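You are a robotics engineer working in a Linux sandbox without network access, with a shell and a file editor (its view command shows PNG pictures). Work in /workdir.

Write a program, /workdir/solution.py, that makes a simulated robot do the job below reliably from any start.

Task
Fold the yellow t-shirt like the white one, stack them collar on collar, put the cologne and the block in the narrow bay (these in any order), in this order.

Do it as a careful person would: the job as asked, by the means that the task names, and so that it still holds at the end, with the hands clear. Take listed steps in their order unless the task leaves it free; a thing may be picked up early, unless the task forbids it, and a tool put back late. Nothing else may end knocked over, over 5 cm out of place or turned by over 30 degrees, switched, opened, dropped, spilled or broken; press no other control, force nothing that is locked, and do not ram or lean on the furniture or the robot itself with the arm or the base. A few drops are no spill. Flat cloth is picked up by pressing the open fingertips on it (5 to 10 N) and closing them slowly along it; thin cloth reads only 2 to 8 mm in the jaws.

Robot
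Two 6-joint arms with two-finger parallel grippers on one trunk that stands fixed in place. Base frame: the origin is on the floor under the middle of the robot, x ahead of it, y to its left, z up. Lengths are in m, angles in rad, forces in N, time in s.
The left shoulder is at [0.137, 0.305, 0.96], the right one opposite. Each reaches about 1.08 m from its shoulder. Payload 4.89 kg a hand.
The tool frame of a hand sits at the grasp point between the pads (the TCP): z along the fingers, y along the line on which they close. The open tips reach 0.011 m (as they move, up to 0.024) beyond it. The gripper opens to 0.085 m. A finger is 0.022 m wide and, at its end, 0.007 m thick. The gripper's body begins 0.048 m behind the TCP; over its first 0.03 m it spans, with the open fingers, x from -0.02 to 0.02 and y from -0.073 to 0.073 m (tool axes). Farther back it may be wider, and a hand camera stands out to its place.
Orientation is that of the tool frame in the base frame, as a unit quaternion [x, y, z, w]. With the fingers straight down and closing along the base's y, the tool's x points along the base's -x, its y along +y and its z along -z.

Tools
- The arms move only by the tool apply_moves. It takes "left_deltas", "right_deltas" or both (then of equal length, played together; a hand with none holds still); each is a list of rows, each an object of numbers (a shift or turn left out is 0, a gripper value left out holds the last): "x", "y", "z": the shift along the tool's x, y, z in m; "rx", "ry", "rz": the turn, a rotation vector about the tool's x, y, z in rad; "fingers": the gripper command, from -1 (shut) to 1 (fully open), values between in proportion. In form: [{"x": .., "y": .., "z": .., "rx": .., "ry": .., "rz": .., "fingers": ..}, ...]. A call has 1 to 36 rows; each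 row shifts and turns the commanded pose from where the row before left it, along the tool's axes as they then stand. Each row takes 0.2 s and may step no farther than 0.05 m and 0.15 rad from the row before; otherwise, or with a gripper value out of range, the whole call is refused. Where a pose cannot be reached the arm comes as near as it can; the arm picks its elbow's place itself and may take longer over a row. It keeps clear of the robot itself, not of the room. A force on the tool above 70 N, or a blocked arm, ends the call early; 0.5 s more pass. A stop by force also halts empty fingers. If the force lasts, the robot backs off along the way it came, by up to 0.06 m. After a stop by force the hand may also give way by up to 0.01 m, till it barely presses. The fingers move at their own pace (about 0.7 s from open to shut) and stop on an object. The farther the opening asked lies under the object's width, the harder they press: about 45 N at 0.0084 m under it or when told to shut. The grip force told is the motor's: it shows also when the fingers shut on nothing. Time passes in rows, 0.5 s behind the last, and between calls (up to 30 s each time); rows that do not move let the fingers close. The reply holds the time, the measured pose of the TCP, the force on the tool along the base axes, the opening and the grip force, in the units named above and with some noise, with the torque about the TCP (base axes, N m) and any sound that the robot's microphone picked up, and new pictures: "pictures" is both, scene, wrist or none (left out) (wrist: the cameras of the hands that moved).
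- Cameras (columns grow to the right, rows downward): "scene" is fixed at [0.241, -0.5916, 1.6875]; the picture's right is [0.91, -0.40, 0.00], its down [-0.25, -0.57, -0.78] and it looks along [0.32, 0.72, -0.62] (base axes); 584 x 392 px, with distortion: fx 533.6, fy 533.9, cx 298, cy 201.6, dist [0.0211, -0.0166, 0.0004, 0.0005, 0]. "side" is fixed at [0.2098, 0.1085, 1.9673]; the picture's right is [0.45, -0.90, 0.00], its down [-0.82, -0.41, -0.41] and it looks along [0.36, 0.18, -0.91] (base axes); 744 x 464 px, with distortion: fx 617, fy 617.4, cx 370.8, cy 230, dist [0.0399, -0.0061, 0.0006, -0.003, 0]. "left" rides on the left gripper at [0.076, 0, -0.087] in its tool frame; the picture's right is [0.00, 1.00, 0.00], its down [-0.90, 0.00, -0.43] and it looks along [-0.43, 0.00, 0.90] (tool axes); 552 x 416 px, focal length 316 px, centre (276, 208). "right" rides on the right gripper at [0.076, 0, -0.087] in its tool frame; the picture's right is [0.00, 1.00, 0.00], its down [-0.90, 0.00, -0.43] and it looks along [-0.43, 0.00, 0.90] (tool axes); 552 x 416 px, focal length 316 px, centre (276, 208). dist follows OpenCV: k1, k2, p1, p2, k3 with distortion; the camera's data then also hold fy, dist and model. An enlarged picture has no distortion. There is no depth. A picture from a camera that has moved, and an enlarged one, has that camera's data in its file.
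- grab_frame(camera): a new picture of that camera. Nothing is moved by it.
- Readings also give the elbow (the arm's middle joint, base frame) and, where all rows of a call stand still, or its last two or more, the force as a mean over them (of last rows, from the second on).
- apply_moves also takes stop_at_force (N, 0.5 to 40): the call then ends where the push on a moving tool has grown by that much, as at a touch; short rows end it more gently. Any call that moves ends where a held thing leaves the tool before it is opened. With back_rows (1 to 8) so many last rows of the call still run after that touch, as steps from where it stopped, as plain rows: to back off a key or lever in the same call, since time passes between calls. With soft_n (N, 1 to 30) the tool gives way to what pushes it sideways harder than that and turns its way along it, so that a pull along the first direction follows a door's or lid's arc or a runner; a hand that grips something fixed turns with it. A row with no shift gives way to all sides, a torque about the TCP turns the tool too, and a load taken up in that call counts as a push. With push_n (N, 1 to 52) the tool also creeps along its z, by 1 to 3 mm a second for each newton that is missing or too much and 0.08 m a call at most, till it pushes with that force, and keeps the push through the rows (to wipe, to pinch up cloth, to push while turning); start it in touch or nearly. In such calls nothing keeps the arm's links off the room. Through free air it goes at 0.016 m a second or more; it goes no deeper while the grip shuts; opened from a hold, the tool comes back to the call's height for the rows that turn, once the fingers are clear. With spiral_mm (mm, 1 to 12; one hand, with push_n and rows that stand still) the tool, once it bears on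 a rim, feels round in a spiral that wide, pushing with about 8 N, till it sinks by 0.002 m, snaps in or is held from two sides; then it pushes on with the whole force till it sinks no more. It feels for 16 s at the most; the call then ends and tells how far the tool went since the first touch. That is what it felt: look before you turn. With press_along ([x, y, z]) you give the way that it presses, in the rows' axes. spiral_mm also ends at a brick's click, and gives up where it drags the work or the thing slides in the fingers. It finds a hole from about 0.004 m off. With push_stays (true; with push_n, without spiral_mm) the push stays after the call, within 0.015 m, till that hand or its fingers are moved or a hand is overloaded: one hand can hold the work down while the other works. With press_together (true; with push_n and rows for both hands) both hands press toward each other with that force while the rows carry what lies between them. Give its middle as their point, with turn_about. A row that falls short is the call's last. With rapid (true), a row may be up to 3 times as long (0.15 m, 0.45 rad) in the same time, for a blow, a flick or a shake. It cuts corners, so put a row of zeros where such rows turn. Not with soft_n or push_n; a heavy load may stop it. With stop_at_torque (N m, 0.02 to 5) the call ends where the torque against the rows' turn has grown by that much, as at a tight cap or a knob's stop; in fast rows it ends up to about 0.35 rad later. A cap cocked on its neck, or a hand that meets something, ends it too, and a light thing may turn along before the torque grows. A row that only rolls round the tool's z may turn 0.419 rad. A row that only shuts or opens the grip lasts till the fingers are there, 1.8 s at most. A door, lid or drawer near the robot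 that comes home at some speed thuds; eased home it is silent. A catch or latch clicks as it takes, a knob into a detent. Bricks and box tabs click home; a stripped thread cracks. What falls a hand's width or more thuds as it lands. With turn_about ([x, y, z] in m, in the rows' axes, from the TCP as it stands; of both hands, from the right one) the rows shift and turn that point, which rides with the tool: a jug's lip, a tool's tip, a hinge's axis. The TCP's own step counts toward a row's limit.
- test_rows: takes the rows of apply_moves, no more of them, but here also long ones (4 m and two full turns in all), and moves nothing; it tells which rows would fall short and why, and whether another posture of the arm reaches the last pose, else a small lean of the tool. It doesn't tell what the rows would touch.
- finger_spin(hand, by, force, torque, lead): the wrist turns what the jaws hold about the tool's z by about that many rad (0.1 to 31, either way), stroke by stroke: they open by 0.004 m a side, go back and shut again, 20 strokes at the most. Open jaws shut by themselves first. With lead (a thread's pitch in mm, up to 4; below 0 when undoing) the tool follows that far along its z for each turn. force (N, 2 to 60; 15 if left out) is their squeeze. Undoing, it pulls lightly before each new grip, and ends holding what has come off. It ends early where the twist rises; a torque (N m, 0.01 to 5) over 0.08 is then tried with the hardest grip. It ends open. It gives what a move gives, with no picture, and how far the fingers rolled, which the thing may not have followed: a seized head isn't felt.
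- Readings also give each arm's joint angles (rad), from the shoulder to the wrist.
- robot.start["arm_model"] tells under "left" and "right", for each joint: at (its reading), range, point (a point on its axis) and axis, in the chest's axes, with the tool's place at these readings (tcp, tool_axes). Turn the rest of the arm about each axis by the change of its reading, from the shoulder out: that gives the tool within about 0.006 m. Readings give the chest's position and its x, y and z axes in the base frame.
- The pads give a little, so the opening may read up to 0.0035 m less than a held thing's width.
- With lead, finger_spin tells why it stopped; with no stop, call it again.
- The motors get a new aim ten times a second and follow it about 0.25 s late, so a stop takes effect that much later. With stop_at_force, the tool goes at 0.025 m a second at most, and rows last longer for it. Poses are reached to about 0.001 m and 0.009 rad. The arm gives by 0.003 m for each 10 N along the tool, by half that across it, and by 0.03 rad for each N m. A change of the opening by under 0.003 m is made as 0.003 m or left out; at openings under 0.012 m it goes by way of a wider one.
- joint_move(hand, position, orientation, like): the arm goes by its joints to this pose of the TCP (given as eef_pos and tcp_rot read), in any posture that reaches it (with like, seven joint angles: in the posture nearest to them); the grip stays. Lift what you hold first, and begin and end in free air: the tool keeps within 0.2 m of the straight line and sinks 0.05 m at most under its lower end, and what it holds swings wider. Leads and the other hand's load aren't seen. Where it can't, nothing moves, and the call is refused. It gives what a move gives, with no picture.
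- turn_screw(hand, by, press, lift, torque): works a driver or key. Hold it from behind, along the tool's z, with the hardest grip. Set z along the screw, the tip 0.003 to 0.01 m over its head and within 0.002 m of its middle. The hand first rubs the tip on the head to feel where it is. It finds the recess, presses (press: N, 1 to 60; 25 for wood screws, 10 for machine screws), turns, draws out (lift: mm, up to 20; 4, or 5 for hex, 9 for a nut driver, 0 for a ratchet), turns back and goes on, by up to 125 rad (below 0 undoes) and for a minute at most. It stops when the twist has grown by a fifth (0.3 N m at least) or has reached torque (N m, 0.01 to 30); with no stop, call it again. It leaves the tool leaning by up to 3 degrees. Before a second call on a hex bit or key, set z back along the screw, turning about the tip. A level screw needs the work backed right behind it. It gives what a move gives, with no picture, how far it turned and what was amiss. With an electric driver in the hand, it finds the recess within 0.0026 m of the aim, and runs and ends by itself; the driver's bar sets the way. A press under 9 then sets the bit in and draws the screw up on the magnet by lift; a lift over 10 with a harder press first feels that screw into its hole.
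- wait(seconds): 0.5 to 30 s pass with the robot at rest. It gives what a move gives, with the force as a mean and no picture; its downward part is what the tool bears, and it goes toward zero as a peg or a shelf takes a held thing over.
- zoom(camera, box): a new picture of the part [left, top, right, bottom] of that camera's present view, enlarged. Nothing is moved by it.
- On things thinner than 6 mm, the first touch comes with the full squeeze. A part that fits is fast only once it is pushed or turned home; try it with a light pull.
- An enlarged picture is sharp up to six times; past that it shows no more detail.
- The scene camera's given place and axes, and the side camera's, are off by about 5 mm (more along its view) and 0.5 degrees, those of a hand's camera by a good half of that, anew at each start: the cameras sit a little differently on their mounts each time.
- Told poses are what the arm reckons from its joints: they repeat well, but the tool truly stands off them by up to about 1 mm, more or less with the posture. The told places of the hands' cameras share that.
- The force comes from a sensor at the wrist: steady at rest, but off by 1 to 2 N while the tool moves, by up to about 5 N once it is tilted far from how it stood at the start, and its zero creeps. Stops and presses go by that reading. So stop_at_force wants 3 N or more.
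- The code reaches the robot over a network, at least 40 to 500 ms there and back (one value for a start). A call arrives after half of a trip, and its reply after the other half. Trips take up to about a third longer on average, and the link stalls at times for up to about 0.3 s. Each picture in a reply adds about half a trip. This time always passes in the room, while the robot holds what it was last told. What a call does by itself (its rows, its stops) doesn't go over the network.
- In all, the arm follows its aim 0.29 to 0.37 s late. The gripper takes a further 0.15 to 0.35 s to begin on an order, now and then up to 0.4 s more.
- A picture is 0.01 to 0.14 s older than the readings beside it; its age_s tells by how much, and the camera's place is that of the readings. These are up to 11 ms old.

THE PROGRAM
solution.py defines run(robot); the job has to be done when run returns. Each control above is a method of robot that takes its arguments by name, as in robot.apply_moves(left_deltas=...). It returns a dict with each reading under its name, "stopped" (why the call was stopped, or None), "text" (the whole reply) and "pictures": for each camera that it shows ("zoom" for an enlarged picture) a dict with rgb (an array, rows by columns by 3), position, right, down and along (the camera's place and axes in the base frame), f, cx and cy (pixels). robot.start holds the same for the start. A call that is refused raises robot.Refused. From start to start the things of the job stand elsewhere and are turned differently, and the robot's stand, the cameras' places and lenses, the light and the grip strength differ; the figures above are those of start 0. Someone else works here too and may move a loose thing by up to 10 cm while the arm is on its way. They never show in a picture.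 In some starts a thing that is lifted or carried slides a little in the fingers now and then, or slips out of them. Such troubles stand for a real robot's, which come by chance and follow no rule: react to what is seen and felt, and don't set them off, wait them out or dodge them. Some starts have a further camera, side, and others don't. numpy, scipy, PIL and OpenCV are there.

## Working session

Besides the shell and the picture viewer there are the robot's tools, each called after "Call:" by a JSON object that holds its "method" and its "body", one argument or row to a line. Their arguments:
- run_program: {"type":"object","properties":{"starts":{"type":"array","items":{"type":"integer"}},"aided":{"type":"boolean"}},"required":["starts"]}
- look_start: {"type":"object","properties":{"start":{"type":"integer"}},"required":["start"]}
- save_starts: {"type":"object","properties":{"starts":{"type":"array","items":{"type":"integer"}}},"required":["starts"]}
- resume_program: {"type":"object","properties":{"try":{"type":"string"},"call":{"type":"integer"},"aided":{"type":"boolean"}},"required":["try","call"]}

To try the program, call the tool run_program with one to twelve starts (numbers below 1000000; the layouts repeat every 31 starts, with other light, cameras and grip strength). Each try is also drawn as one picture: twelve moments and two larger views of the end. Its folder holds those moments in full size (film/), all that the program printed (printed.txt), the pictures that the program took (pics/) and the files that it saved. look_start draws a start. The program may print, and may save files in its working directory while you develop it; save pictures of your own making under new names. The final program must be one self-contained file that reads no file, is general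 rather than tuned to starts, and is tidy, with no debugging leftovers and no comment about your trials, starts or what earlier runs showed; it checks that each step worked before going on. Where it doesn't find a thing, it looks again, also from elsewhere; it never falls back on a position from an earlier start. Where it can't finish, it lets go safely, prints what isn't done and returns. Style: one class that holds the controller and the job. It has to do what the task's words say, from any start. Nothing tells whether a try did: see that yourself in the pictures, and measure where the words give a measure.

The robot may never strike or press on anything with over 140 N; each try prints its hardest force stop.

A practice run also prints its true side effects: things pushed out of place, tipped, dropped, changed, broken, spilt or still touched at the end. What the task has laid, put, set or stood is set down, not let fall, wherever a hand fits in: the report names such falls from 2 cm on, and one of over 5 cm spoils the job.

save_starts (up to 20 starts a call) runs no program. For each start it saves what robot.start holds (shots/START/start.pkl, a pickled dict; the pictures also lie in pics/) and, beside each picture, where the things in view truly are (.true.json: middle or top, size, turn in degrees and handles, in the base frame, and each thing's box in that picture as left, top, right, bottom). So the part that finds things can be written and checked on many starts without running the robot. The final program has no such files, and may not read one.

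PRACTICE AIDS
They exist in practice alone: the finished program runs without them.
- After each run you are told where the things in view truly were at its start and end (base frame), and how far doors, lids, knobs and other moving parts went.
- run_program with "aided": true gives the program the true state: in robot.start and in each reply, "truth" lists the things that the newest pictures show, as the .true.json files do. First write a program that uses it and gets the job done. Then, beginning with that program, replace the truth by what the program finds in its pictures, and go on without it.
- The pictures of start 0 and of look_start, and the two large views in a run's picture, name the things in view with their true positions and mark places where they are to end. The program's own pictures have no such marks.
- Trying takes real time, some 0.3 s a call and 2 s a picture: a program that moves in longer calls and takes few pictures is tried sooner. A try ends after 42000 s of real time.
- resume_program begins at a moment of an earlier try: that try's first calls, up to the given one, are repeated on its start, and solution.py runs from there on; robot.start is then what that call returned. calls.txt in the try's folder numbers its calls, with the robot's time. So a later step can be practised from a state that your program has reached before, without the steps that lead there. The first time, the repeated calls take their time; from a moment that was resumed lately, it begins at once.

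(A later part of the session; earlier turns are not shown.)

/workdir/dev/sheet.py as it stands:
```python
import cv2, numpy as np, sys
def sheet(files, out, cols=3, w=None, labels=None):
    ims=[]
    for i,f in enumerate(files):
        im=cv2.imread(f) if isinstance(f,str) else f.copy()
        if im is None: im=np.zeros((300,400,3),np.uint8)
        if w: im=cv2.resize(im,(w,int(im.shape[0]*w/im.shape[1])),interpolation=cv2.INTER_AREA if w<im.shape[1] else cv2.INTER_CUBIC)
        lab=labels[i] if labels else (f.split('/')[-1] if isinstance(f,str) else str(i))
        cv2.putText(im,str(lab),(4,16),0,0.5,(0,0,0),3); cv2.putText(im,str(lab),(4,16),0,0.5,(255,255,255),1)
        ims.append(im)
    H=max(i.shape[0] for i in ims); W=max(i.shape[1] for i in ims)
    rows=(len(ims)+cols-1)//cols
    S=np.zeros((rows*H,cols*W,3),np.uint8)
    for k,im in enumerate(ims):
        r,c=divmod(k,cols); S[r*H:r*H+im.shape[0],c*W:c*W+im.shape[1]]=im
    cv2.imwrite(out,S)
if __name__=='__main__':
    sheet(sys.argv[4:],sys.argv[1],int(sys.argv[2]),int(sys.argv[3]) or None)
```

View /workdir/view/a.png

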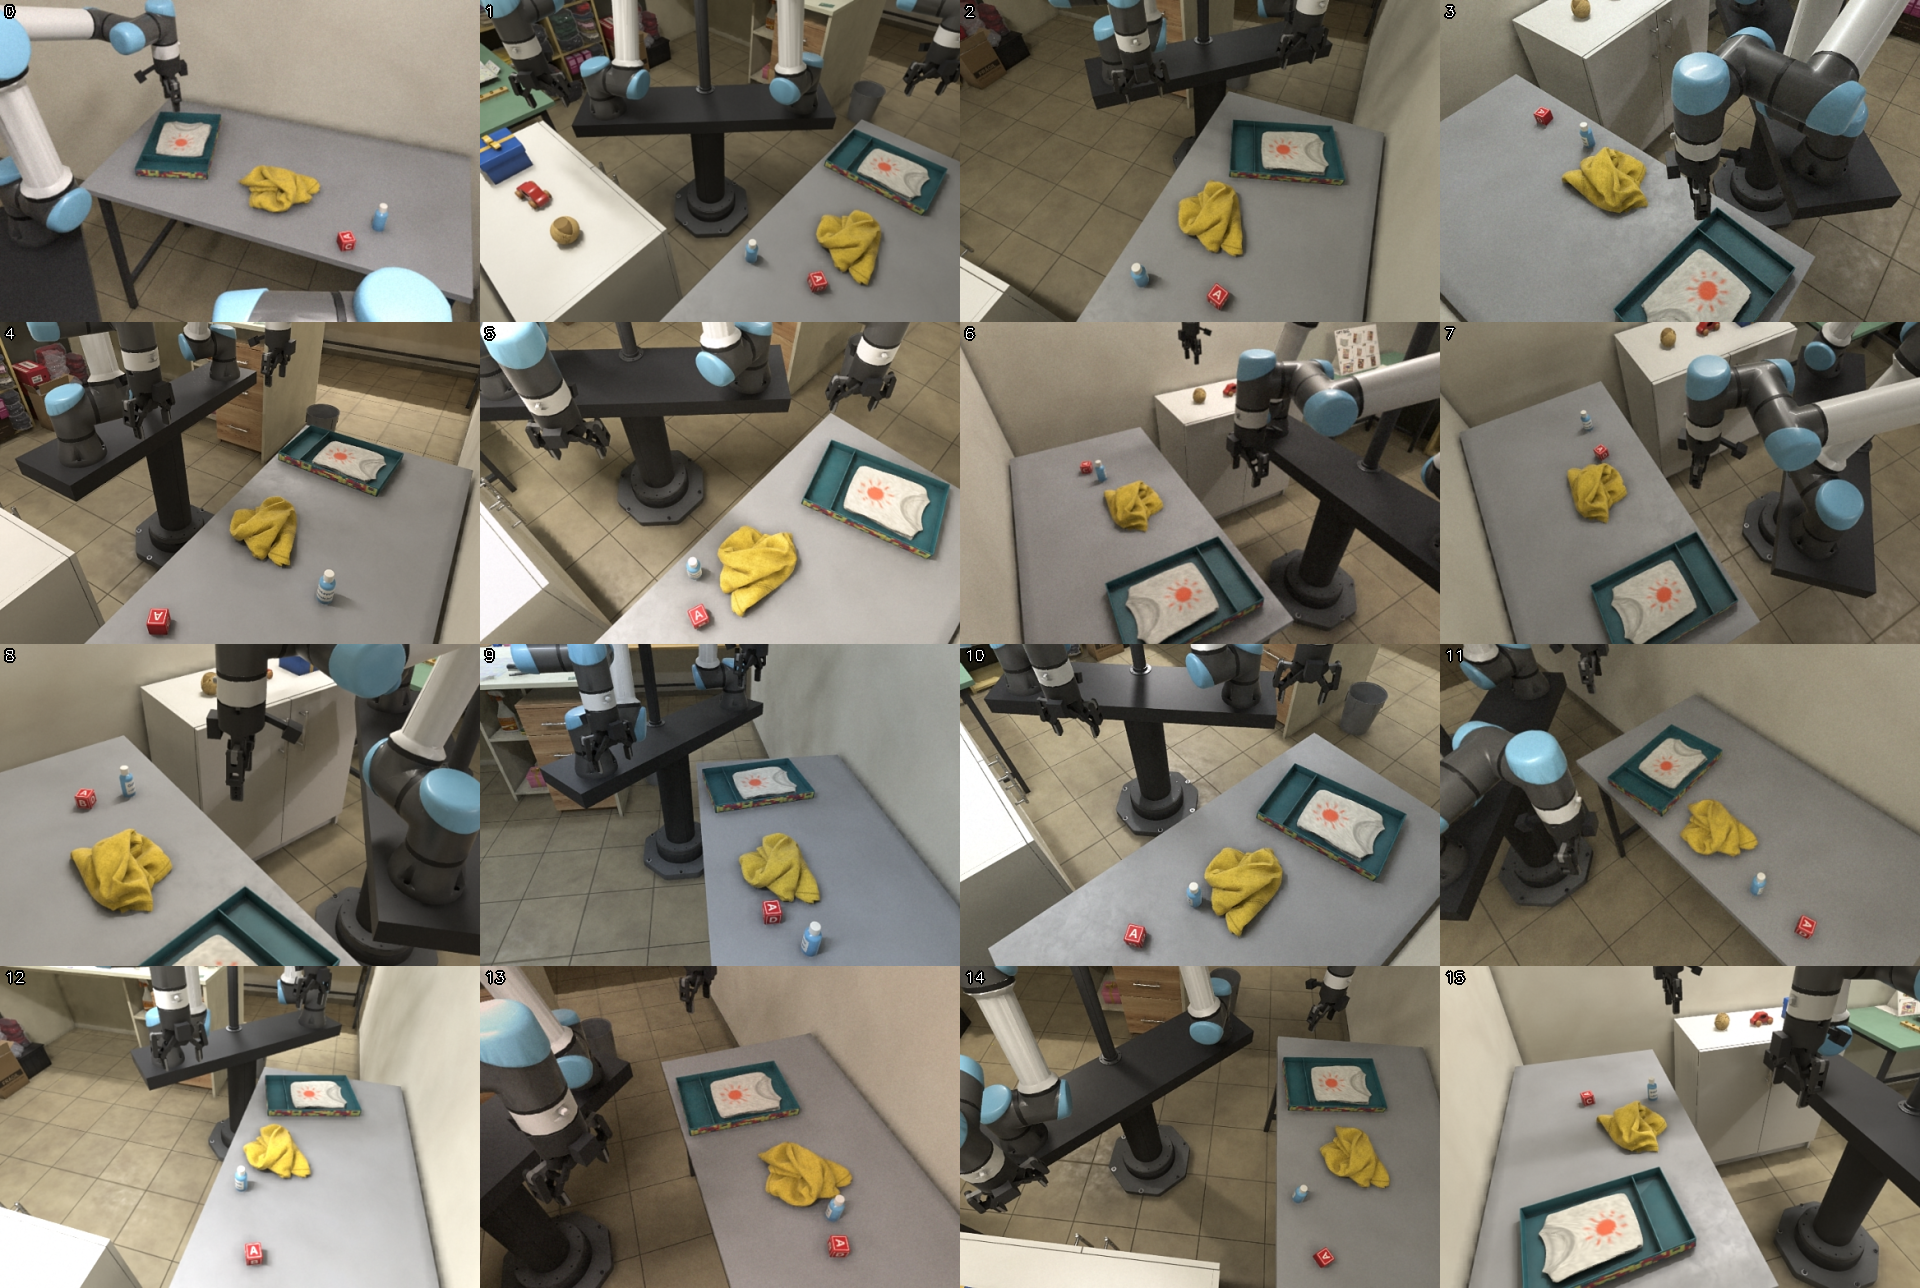

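View /workdir/view/b.png

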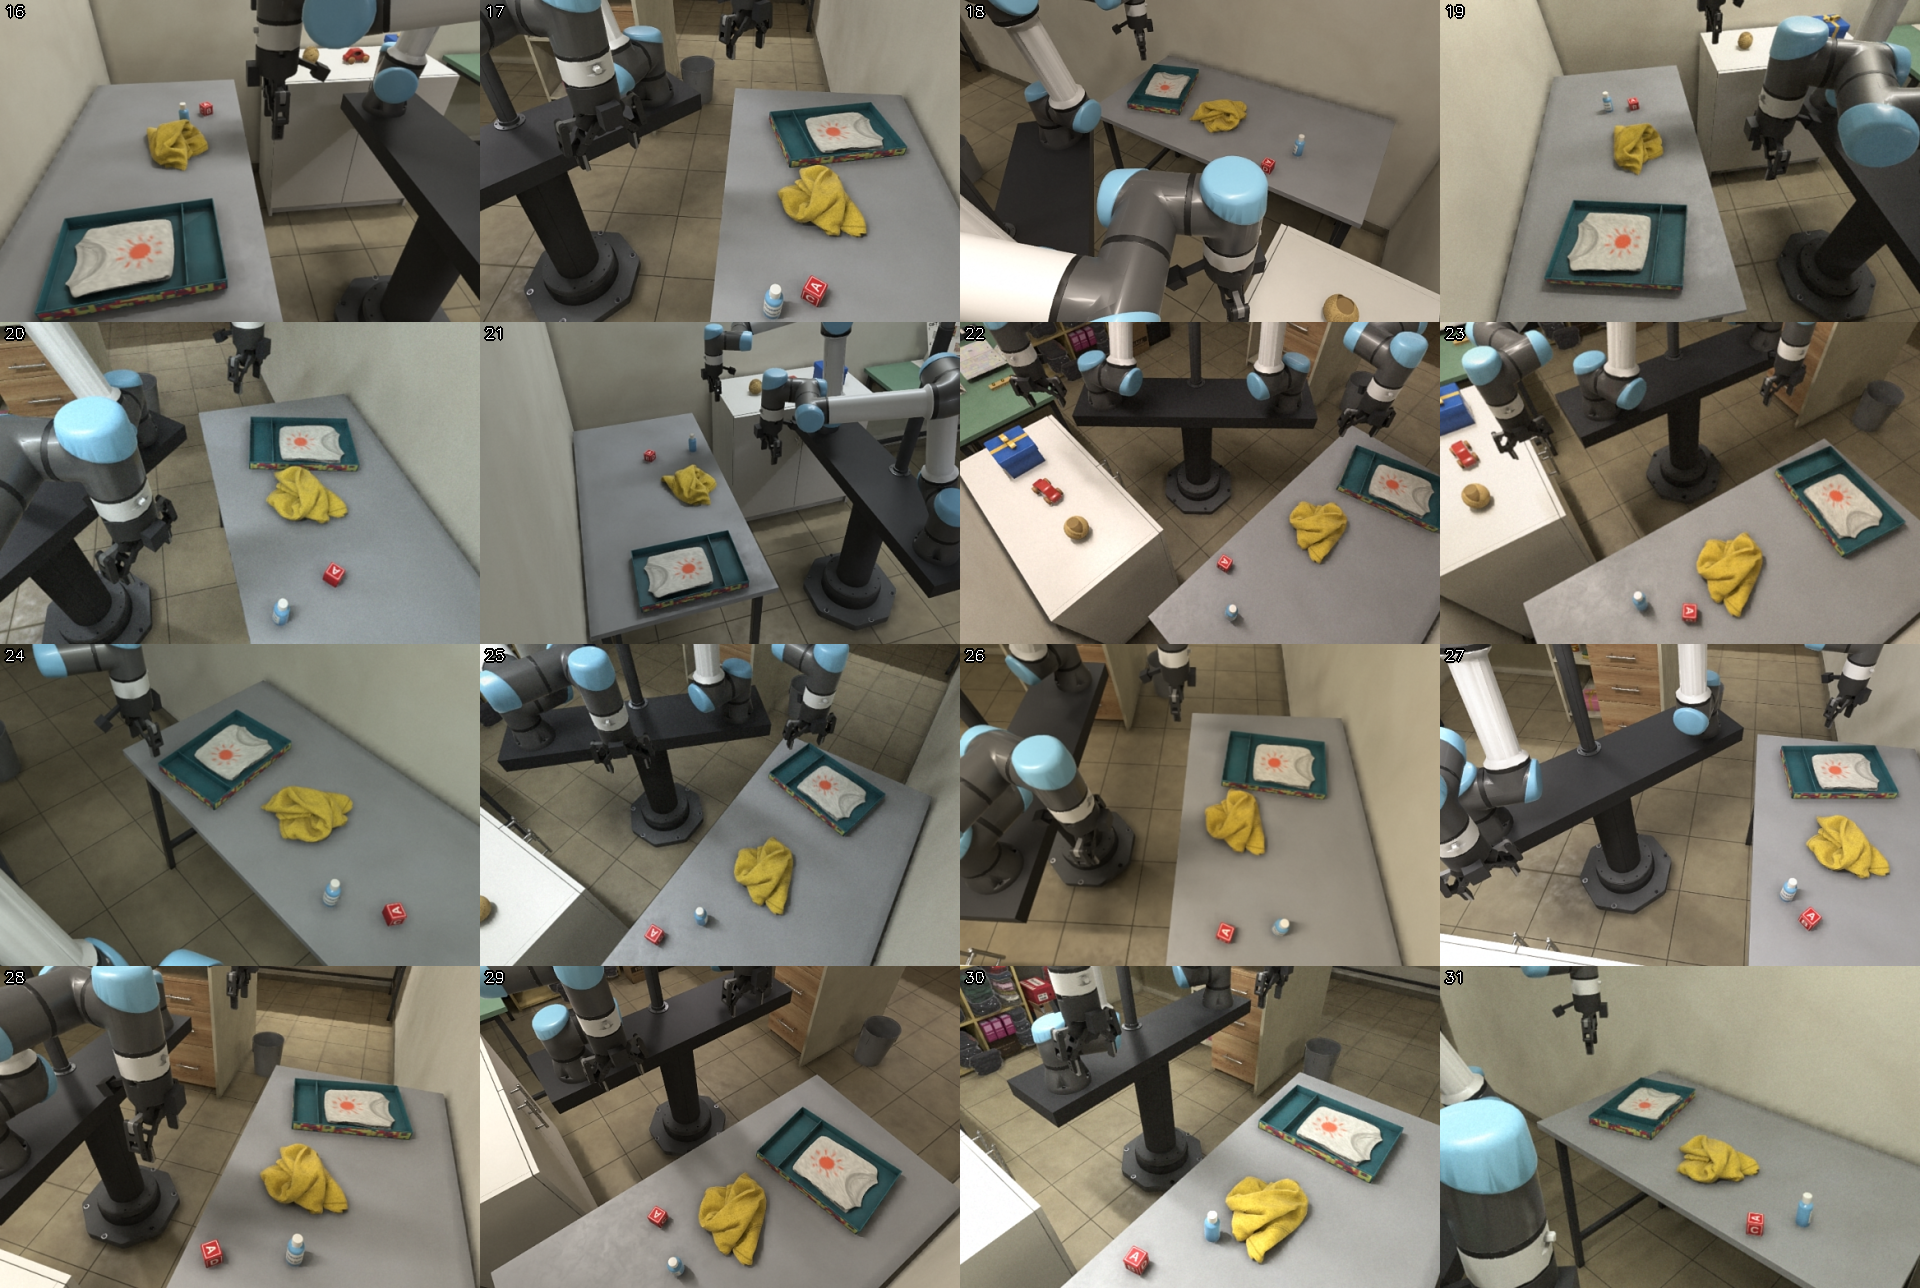

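```bash
cd /workdir; python3 -c "
import json,pickle,numpy as np
np.set_printoptions(precision=3,suppress=True,linewidth=200)
for i in list(range(33))+[62]:
    t={o['name']:o for o in json.load(open(f'shots/{i}/pics/000_scene.true.json'))['things']}
    s=pickle.load(open(f'shots/{i}/start.pkl','rb'))
    y=t['yellow t-shirt']; tr=t['teal gift tray']
    c=np.array(y['centre']); oc=np.array(y['own_corners'])-c; n=np.array(y['neck'])-c
    a=np.degrees(np.arctan2(n[1],n[0]))
    R=np.array([[np.cos(np.radians(a)),np.sin(np.radians(a))],[-np.sin(np.radians(a)),np.cos(np.radians(a))]])
    print(i,'side' in s['pictures'],'Y',c[:2],'a %.0f'%a,'tray',tr['centre'][:2],tr['yaw'],'col',t['cologne']['centre'][:2],'blk',t['block']['centre'][:2],(oc[:,:2]@R.T).ravel().round(2), s['pictures']['scene']['rgb'].shape[:2],s['pictures']['left']['rgb'].shape[:2],s['pictures']['left']['f'])
"
python3 -c "
import sys; sys.path.insert(0,'dev')
from sheet import sheet
sheet([f'shots/{i}/pics/000_side.png' for i in range(12)],'view/a.png',4,480,list(range(12)))
"
```

```text
0 True Y [0.765 0.331] a 119 tray [0.555, 0.702] -29.0 col [0.957, 0.074] blk [0.83, 0.054] [-0.01 -0.02  0.05  0.02  0.09  0.04 -0.07 -0.07] (392, 584) (416, 552) 316.5
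1 True Y [0.727 0.442] a 134 tray [0.423, 0.667] -43.0 col [0.762, 0.131] blk [0.852, 0.305] [-0.01 -0.02  0.05  0.02  0.09  0.04 -0.07 -0.07] (392, 584) (416, 552) 316.5
2 True Y [ 0.8   -0.295] a 146 tray [0.642, 0.026] -26.0 col [0.903, -0.535] blk [1.014, -0.369] [-0.01 -0.02  0.05  0.02  0.09  0.04 -0.07 -0.07] (392, 584) (416, 552) 316.5
3 True Y [0.656 0.36 ] a 123 tray [0.429, 0.713] -51.0 col [0.712, 0.202] blk [0.86, 0.076] [-0.01 -0.02  0.05  0.02  0.09  0.04 -0.07 -0.07] (392, 584) (416, 552) 316.5
4 True Y [ 0.735 -0.361] a 97 tray [0.779, 0.087] -94.0 col [0.953, -0.48] blk [0.678, -0.736] [-0.01 -0.02  0.05  0.02  0.09  0.04 -0.07 -0.07] (392, 584) (416, 552) 316.5
5 True Y [0.716 0.385] a 113 tray [0.518, 0.756] -31.0 col [0.727, 0.227] blk [0.84, 0.237] [-0.01 -0.02  0.05  0.02  0.09  0.04 -0.07 -0.07] (392, 584) (416, 552) 316.5
6 True Y [ 0.803 -0.299] a 76 tray [0.793, 0.124] -91.0 col [0.855, -0.52] blk [0.898, -0.608] [-0.01 -0.02  0.05  0.02  0.09  0.04 -0.07 -0.07] (392, 584) (416, 552) 316.5
7 True Y [0.812 0.408] a 113 tray [0.464, 0.699] -47.0 col [0.958, 0.132] blk [0.849, 0.252] [-0.01 -0.02  0.05  0.02  0.09  0.04 -0.07 -0.07] (392, 584) (416, 552) 316.5
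8 True Y [0.721 0.463] a 122 tray [0.437, 0.704] -36.0 col [0.811, 0.172] blk [0.906, 0.237] [-0.01 -0.02  0.05  0.02  0.09  0.04 -0.07 -0.07] (392, 584) (416, 552) 316.5
9 True Y [ 0.839 -0.382] a 123 tray [0.547, -0.075] -38.0 col [1.01, -0.535] blk [0.901, -0.519] [-0.01 -0.02  0.05  0.02  0.09  0.04 -0.07 -0.07] (392, 584) (416, 552) 316.5
10 True Y [0.81 0.45] a 131 tray [0.571, 0.702] -30.0 col [0.864, 0.328] blk [0.97, 0.199] [-0.01 -0.02  0.05  0.02  0.09  0.04 -0.07 -0.07] (392, 584) (416, 552) 316.5
11 True Y [ 0.842 -0.241] a 115 tray [0.664, 0.03] -35.0 col [0.953, -0.435] blk [1.069, -0.543] [-0.01 -0.02  0.05  0.02  0.09  0.04 -0.07 -0.07] (392, 584) (416, 552) 316.5
12 True Y [ 0.754 -0.282] a 153 tray [0.549, 0.021] -30.0 col [0.812, -0.451] blk [1.016, -0.53] [-0.01 -0.02  0.05  0.02  0.09  0.04 -0.07 -0.07] (392, 584) (416, 552) 316.5
13 True Y [0.855 0.421] a 159 tray [0.547, 0.613] -48.0 col [0.963, 0.342] blk [0.998, 0.259] [-0.01 -0.02  0.05  0.02  0.09  0.04 -0.07 -0.06] (392, 584) (416, 552) 316.5
14 True Y [0.81  0.436] a 139 tray [0.543, 0.626] -40.0 col [0.786, 0.181] blk [0.963, 0.098] [-0.01 -0.02  0.05  0.02  0.09  0.04 -0.07 -0.07] (392, 584) (416, 552) 316.5Traceback (most recent call last):
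  File "<string>", line 7, in <module>
    y=t['yellow t-shirt']; tr=t['teal gift tray']
                              ~^^^^^^^^^^^^^^^^^^
KeyError: 'teal gift tray'
```

View /workdir/view/a.png

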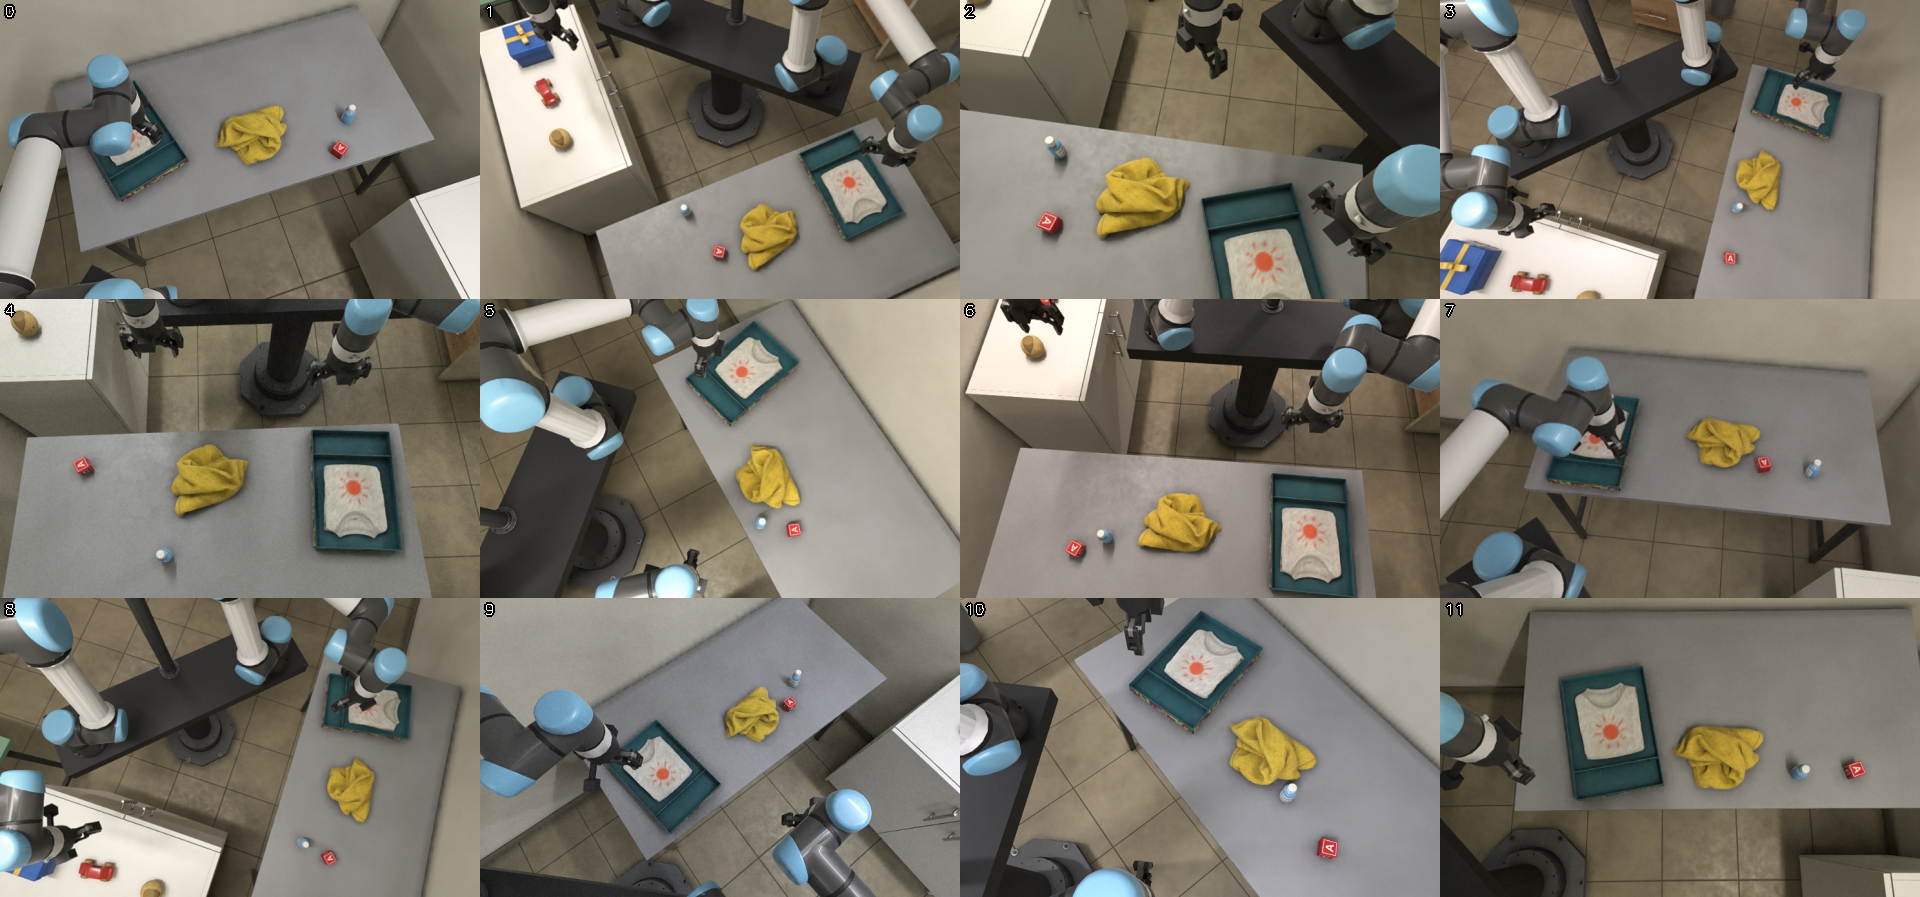

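Call:
{"method": "look_start", "body": {
  "start": 4
}}

```text
clock: 0.0
left_eef_pos: [0.5602, -0.0139, 1.0315]
left_tcp_rot: [-0.001, 1.0, 0.0, -0.001]
left_force: [0.0, 0.0, 0.0]
left_wrist_torque: [0.0, 0.0, 0.0]
left_grip_width: 0.0853
left_finger_force: 0.1
left_joint angles: [0.511, 0.398, 0.0, 1.374, 1.77, 1.571, 0.511]
left_elbow: [0.2001, 0.3331, 1.352]
right_eef_pos: [0.4624, -0.4585, 1.0384]
right_tcp_rot: [-0.001, 1.0, 0.0, 0.0]
right_force: [0.0, 0.0, 0.0]
right_wrist_torque: [0.0, 0.0, 0.0]
right_grip_width: 0.0853
right_finger_force: 0.1
right_joint angles: [-0.435, -0.237, 0.0, 2.047, 1.81, 1.571, -0.436]
right_elbow: [-0.028, -0.3721, 1.3731]
chest position: [0.0001, 0.0, 0.96]
chest axes: [[1.0, 0.0, 0.0], [0.0, 1.0, 0.0], [0.0, 0.0, 1.0]]
pictures: runs/003_start4/pics/000_scene.png, runs/003_start4/pics/000_right.png, runs/003_start4/pics/000_left.png, runs/003_start4/pics/000_side.png
```

```bash
cd /workdir; cat > dev/geo.py <<'E'
import numpy as np, cv2, json, pickle
def project(cam,P):
    P=np.asarray(P,float); d=P-np.asarray(cam['position'])
    z=d@np.asarray(cam['along']); x=d@np.asarray(cam['right'])/z; y=d@np.asarray(cam['down'])/z
    if cam.get('dist') is not None:
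        k1,k2,p1,p2,k3=cam['dist']; r2=np.minimum(x*x+y*y,1.2); k=1+k1*r2+k2*r2**2+k3*r2**3
        x,y=x*k+2*p1*x*y+p2*(r2+2*x*x), y*k+p1*(r2+2*y*y)+2*p2*x*y
    u=cam['cx']+cam['f']*x; v=cam['cy']+cam.get('fy',cam['f'])*y
    u=np.where(z>0.01,u,-1e4); 
    return np.stack([u,v],-1)
def top(cam,x0,x1,y0,y1,z,res):
    xs=np.arange(x1,x0,-res); ys=np.arange(y1,y0,-res)
    X,Y=np.meshgrid(xs,ys,indexing='ij')
    uv=project(cam,np.stack([X,Y,np.full_like(X,z)],-1)).astype(np.float32)
    return cv2.remap(cam['rgb'],uv[...,0],uv[...,1],cv2.INTER_CUBIC)
def load(png):
    c=json.load(open(png[:-4]+'.json')); c['rgb']=cv2.imread(png)[...,::-1].copy(); return c
E
python3 -c "
import sys; sys.path.insert(0,'dev')
from sheet import sheet; from geo import *
ims=[]
for i in range(31):
    s=pickle.load(open(f'shots/{i}/start.pkl','rb'))
    a=top(s['pictures']['scene'],-0.1,1.7,-1.3,1.3,0.74,0.007)
    if 'side' in s['pictures']:
        b=top(s['pictures']['side'],-0.1,1.7,-1.3,1.3,0.74,0.007); m=b.sum(2)>0; a[m]=b[m]
    a=a[...,::-1].copy()
    for sy,c in((0.42,(0,255,0)),(-0.42,(0,0,255))):
        p=(int((1.3-sy)/0.007),int((1.7-0.06)/0.007)); cv2.circle(a,p,3,c,-1); cv2.circle(a,p,int(0.9/0.007),c,1)
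    ims.append(a); print(i,'side' in s['pictures'],end='; ')
sheet(ims,'view/a.png',5,None)
"
```

```text
0 True; 1 True; 2 True; 3 True; 4 True; 5 True; 6 True; 7 True; 8 True; 9 True; 10 True; 11 True; 12 True; 13 True; 14 True; 15 True; 16 True; 17 True; 18 True; 19 True; 20 True; 21 True; 22 True; 23 True; 24 True; 25 True; 26 True; 27 True; 28 True; 29 True; 30 True; 
```

View /workdir/view/a.png

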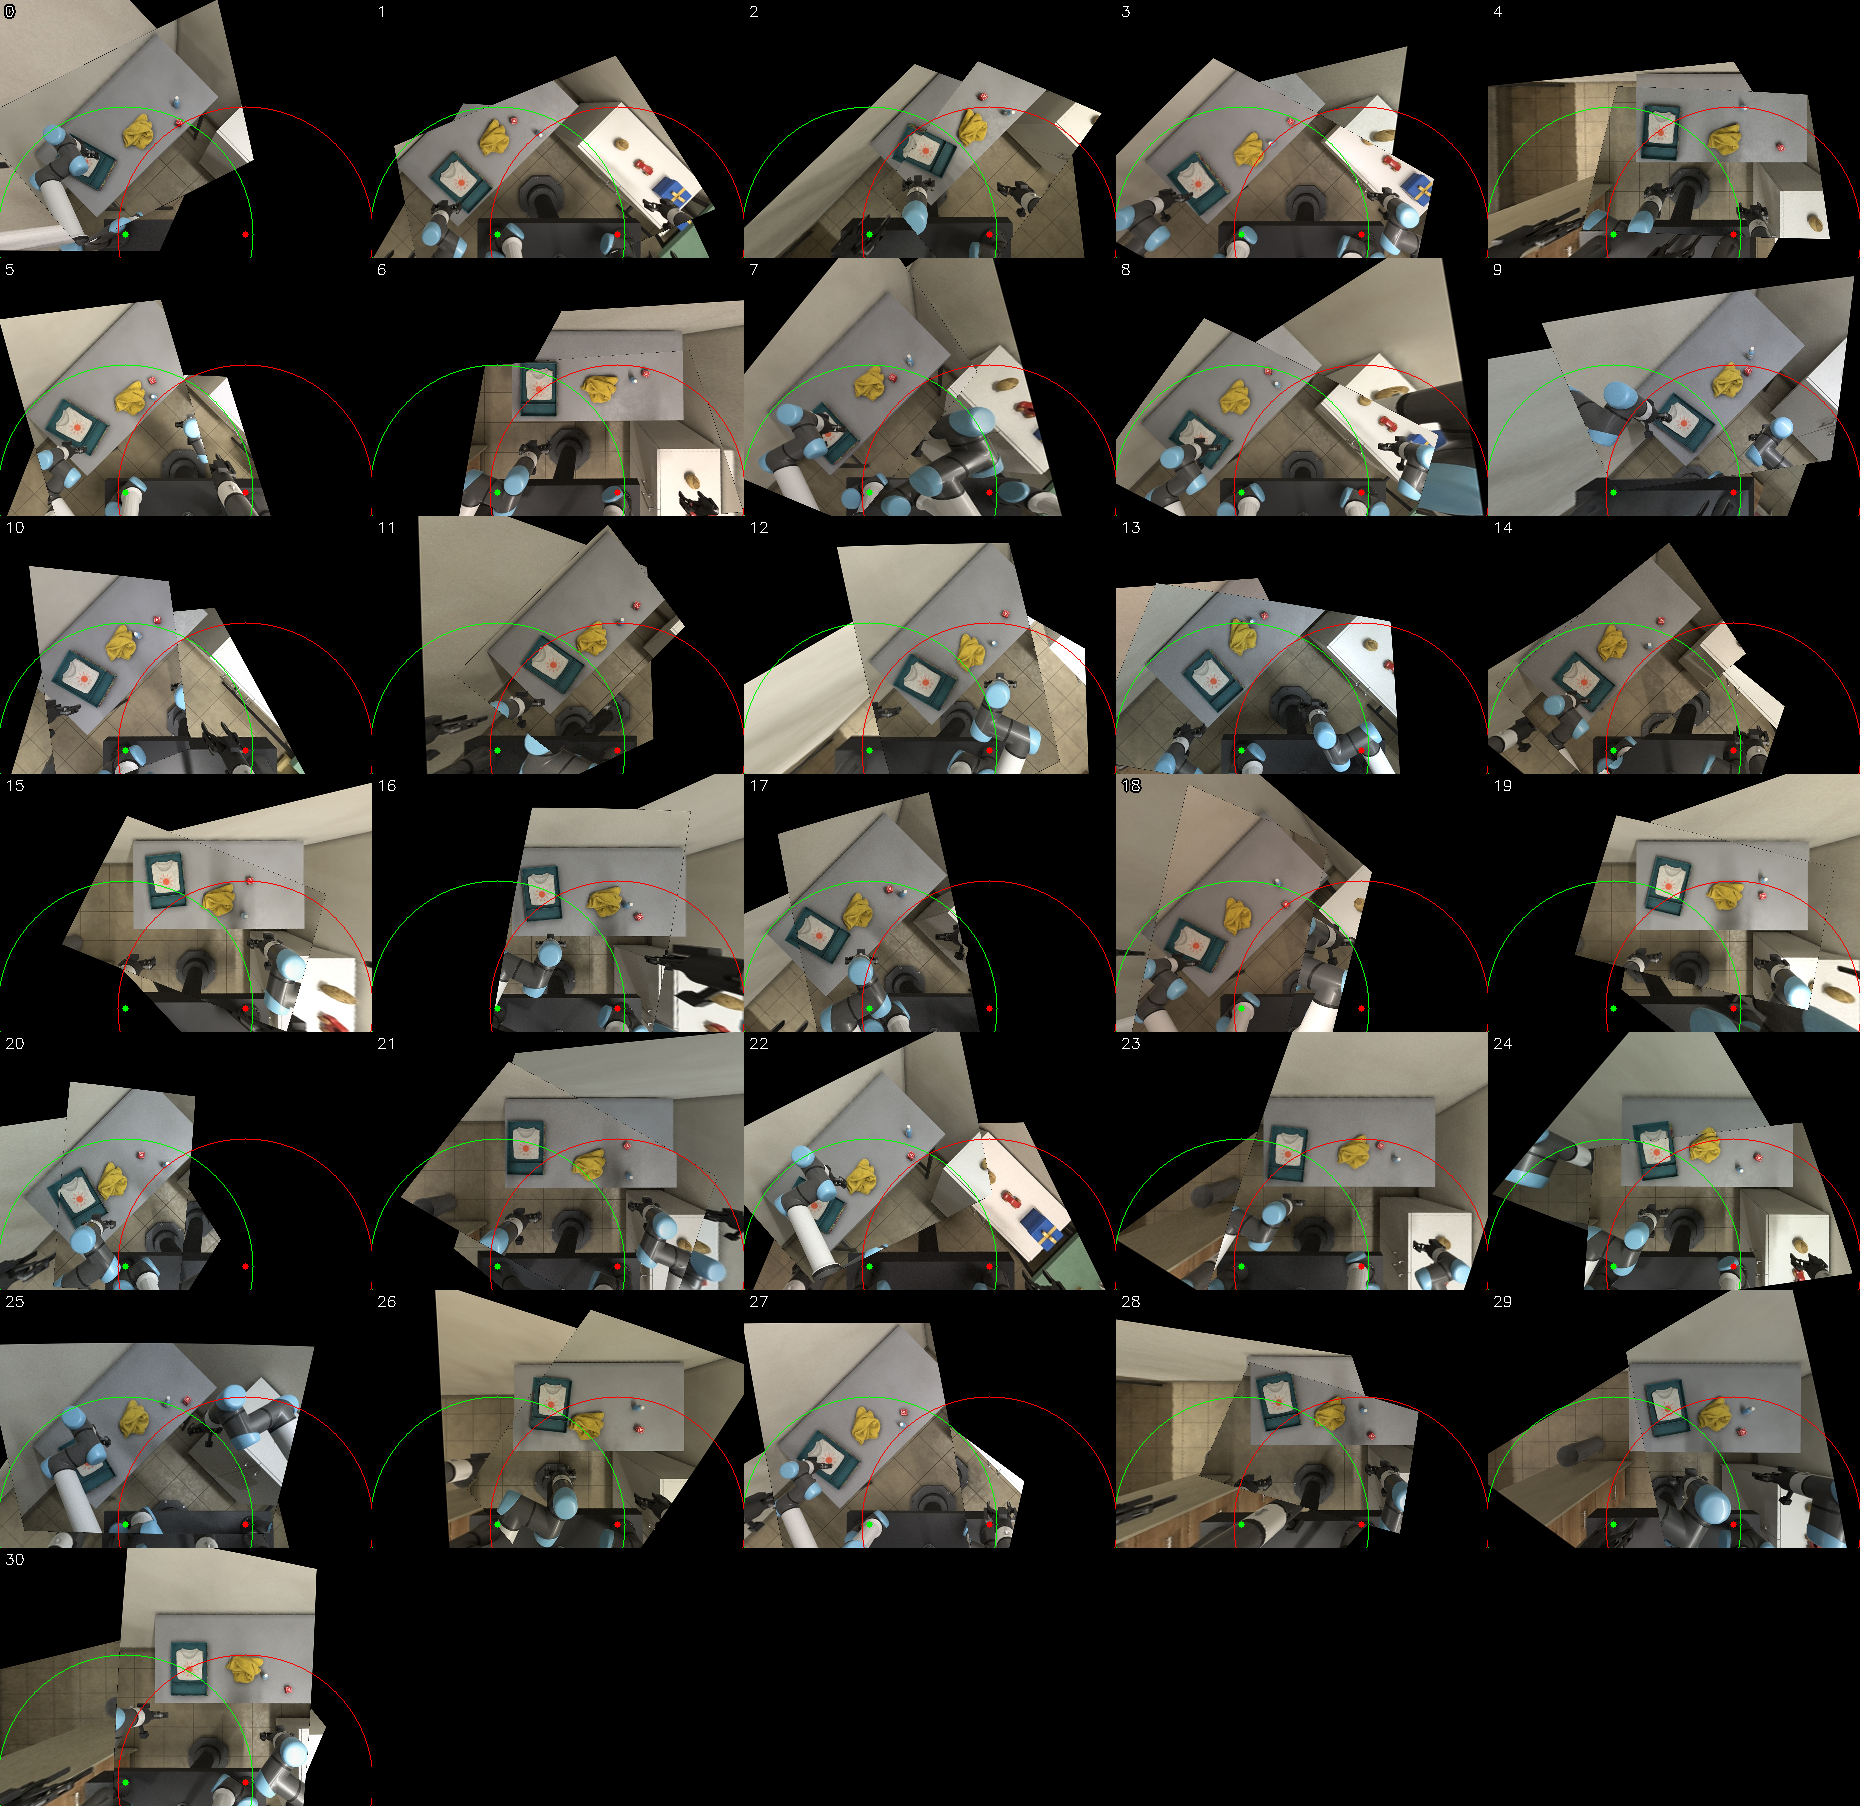

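View /workdir/runs/003_start4/pics/000_side.png

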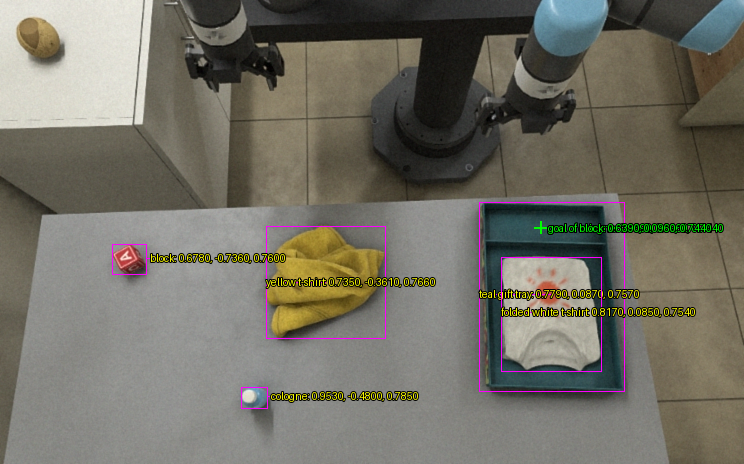

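```bash
cd /workdir; cat > dev/base.py <<'E'
import time, json, os
import numpy as np, cv2
from scipy.spatial.transform import Rotation as Rot, Slerp
np.set_printoptions(precision=3,suppress=True,linewidth=200)
HANDS=('left','right')
def down(yaw=0.0,tilt=0.0,az=0.0):
    """yaw: turn about base z; tilt: fingers lean towards azimuth az"""
    R=Rot.from_euler('z',yaw)*Rot.from_quat([0,1,0,0])
    return Rot.from_rotvec(np.array([np.sin(az),-np.cos(az),0])*tilt)*R
class B:
    def __init__(s,robot):
        s.r=robot; s.s=robot.start; s.t0=time.time(); s.truth=robot.start.get('truth')
    def pos(s,h): return np.array(s.s[h+'_eef_pos'])
    def rot(s,h): return Rot.from_quat(s.s[h+'_tcp_rot'])
    def upd(s,r):
        if 'left_eef_pos' in r: s.s=r
        if r.get('truth'): s.truth=r['truth']
        return r
    def thing(s,n):
        t=s.truth['things'] if isinstance(s.truth,dict) else s.truth
        for o in t:
            if o['name']==n: return o
    def log(s,m=''):
        r=s.s
        print('[%.1f|%.0fs] %s'%(r['clock'],time.time()-s.t0,m),'stop:',r['stopped'],*['\n     %s p%s F%s w%.4f'%(h[0],s.pos(h),np.array(r[h+'_force']),r[h+'_grip_width']) for h in HANDS],flush=True)
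    def move(s,left=None,right=None,step=0.04,rstep=0.12,n=None,**kw):
        """left/right: list of (pos,rot,fingers) waypoints, equal count"""
        w={h:v for h,v in(('left',left),('right',right)) if v}
        cur={h:(s.pos(h),s.rot(h)) for h in w}; rows={h:[] for h in w}
        for k in range(len(next(iter(w.values())))):
            tg={h:(cur[h][0] if w[h][k][0] is None else np.array(w[h][k][0],float),cur[h][1] if w[h][k][1] is None else w[h][k][1],w[h][k][2] if len(w[h][k])>2 else None) for h in w}
            N=n or max(1,*[int(np.ceil(max(np.linalg.norm(tg[h][0]-cur[h][0])/step,(cur[h][1].inv()*tg[h][1]).magnitude()/rstep))) for h in w])
            for h in w:
                p0,R0=cur[h]; rv=(R0.inv()*tg[h][1]).as_rotvec()/N; dp=(tg[h][0]-p0)/N; R=R0
                for i in range(N):
                    d=R.inv().apply(dp); row=dict(x=d[0],y=d[1],z=d[2],rx=rv[0],ry=rv[1],rz=rv[2]); 
                    if tg[h][2] is not None: row['fingers']=tg[h][2]
                    rows[h].append({a:float(b) for a,b in row.items()}); R=R*Rot.from_rotvec(rv)
                cur[h]=tg[h][:2]
        N=len(next(iter(rows.values()))); pic=kw.pop('pictures',None)
        for i in range(0,N,36):
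            a={h+'_deltas':rows[h][i:i+36] for h in w}
            if pic and i+36>=N: a['pictures']=pic
            r=s.upd(s.r.apply_moves(**a,**kw))
            if r['stopped']: break
        return r
    def go(s,h,p=None,R=None,f=None,**kw): return s.move(**{h:[(p,R,f)]},**kw)
    def rows(s,h,rows,**kw): return s.upd(s.r.apply_moves(**{h+'_deltas':rows},**kw))
    def pic(s,c):
        r=s.r.grab_frame(camera=c); s.upd(r); return r['pictures'][c]
E
cat > dev/e1.py <<'E'
def run(robot):
    print(os.getcwd(), os.listdir('.'))
    b=B(robot); y=b.thing('yellow t-shirt'); print(y)
    c=np.array(y['centre'])
    b.go('right',c+[-0.05,0,0.25],down(0),pictures='wrist'); b.log('above'); print(b.s['text']); print(b.s.keys())
    r=robot.zoom(camera='right',box=[176,60,376,260]); print(r.keys(), r['text'], {k:(v if k!='rgb' else v.shape) for k,v in r['pictures']['zoom'].items()}); b.log('zoom')
    b.go('right',c+[0,0,0.12],down(0,0.43,np.pi),pictures='wrist'); b.log('above2')
    p=np.array(y['own_corners'][3]); d=(c-p)[:2]; d/=np.linalg.norm(d); p[:2]+=d*0.015
    b.go('right',[p[0],p[1],0.85],down(0),0.0,pictures='wrist'); b.log('pre')
    b.go('right',[p[0],p[1],0.74],stop_at_force=6,pictures='wrist'); b.log('touch')
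    b.rows('right',[{'fingers':f} for f in np.linspace(0,-1,8)]+[{},{}],push_n=7,pictures='wrist'); b.log('closed'); print(b.s['text'])
    b.go('right',[p[0],p[1],0.9],pictures='both'); b.log('lift')
    b.go('right',[0.7,-0.3,1.1],pictures='both'); b.log('lift')
    b.go('right',[0.7,-0.3,1.35],pictures='both'); b.log('lift');b.pic('side'); print(b.thing('yellow t-shirt'))
    b.upd(robot.wait(seconds=2)); b.log('wait')
E
cat dev/base.py dev/e1.py > solution.py
```

```text
(no output)
```

Call:
{"method": "run_program", "body": {
  "starts": [4],
  "aided": true
}}

```text
start 4: the program ran to its end; ended at 31 s after 11 calls; force stops 0; side effects: child shirt is still touched; picture: runs/004_start4/film.png
truly, at the start (base frame, m): yellow t-shirt middle [0.735, -0.361, 0.766], its own corners (two of the hem, then the upper outer ends) [[0.753, -0.366, 0.741], [0.713, -0.312, 0.741], [0.688, -0.279, 0.745], [0.808, -0.427, 0.741]], the middle of its top edge [0.722, -0.247, 0.741], 24% lying open; cologne middle [0.953, -0.48, 0.785], turned 9.0 degrees; narrow bay top [0.639, 0.096, 0.744], turned -4.0 degrees; block middle [0.678, -0.736, 0.76], turned -150.0 degrees; teal gift tray middle [0.779, 0.087, 0.757], turned -94.0 degrees; folded white t-shirt middle [0.817, 0.085, 0.754], turned -94.0 degrees
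truly, at the end (base frame, m): yellow t-shirt middle [0.685, -0.296, 1.115], its own corners (two of the hem, then the upper outer ends) [[0.752, -0.326, 1.071], [0.621, -0.345, 0.916], [0.662, -0.249, 0.9], [0.726, -0.302, 1.299]], the middle of its top edge [0.751, -0.301, 1.108], 12% lying open; cologne middle [0.953, -0.48, 0.785], turned 9.0 degrees; narrow bay top [0.639, 0.096, 0.744], turned -4.0 degrees; block middle [0.678, -0.736, 0.76], turned -150.0 degrees; teal gift tray middle [0.779, 0.087, 0.757], turned -94.0 degrees; folded white t-shirt middle [0.817, 0.085, 0.754], turned -94.0 degrees
2|4s] above2 stop: None 
     l p[ 0.56  -0.014  1.031] F[0.1 0.6 1.4] w0.0853 
     r p[ 0.735 -0.361  0.885] F[-0.6 -0.6 -0.2] w0.0853
[7.8|7s] pre stop: None 
     l p[ 0.56  -0.014  1.032] F[0.2 0.2 0.4] w0.0853 
     r p[ 0.797 -0.417  0.85 ] F[ 0.2  0.3 -0.1] w0.0432
[12.4|38s] touch stop: stopped in row 3 (right hand): the force on the tool changed by as much as was asked; the commanded pose now lies on the row's line, as far along as the tool got 
     l p[ 0.56  -0.014  1.032] F[0.4 0.4 0.9] w0.0853 
     r p[ 0.797 -0.417  0.769] F[-0.6 -0.3  2.7] w0.0432
[21.3|194s] closed stop: None 
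     l p[ 0.56  -0.014  1.032] F[0.3 0.3 0.9] w0.0853 
     r p[ 0.797 -0.417  0.769] F[-0.8  0.1  6.2] w0.0068
clock: 21.3
left_eef_pos: [0.56, -0.0139, 1.0316]
left_tcp_rot: [-0.001, 1.0, 0.0, -0.001]
left_force: [0.3, 0.3, 0.9]
left_mean force: [0.3, 0.37, 0.86]
left_wrist_torque: [-0.03, 0.05, 0.0]
left_grip_width: 0.0853
left_finger_force: 0.1
left_joint angles: [0.511, 0.398, 0.0, 1.374, 1.77, 1.571, 0.511]
left_elbow: [0.2001, 0.3331, 1.352]
right_eef_pos: [0.7969, -0.4168, 0.769]
right_tcp_rot: [0.003, 1.0, -0.001, 0.001]
right_force: [-0.8, 0.1, 6.2]
right_mean force: [-0.46, 0.02, 6.96]
right_wrist_torque: [0.0, 0.03, -0.03]
right_grip_width: 0.0068
right_finger_force: 10.1
right_joint angles: [-0.178, 0.826, 0.0, 1.395, 2.222, 1.571, -0.173]
right_elbow: [0.369, -0.469, 1.2482]
right joints allow a turn about the tool's z of: [3.142, -2.793]
chest position: [-0.0, 0.0001, 0.96]
chest axes: [[1.0, 0.0, 0.0002], [0.0, 1.0, -0.0001], [-0.0002, 0.0001, 1.0]]
[22.9|218s] lift stop: None 
     l p[ 0.56  -0.014  1.031] F[-0.2 -0.3  0.7] w0.0853 
     r p[ 0.797 -0.418  0.896] F[-0.2  0.  -0.4] w0.0065
[25.3|247s] lift stop: None 
     l p[ 0.56  -0.014  1.031] F[0.4 0.3 0.3] w0.0853 
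     r p[ 0.701 -0.3    1.101] F[-0.6 -0.6 -0.8] w0.0065
[27.9|273s] lift stop: None 
     l p[ 0.56  -0.014  1.032] F[0.1 1.2 0.6] w0.0853 
     r p[ 0.701 -0.3    1.333] F[ 0.2 -0.2 -0.1] w0.0065
{'name': 'yellow t-shirt', 'centre': [0.686, -0.296, 1.115], 'corners': [[0.742, -0.248, 1.008], [0.613, -0.345, 0.918], [0.653, -0.383, 0.974], [0.787, -0.295, 1.066]], 'top_z': 1.331, 'own_corners': [[0.753, -0.325, 1.071], [0.624, -0.344, 0.916], [0.664, -0.246, 0.901], [0.726, -0.302, 1.299]], 'lies_open': 0.12, 'neck': [0.751, -0.299, 1.109]}
[31.1|305s] wait stop: None 
     l p[ 0.56  -0.014  1.032] F[0.  1.1 0.4] w0.0853 
     r p[ 0.701 -0.3    1.333] F[ 0.1 -0.1 -0.1] w0.0065
```

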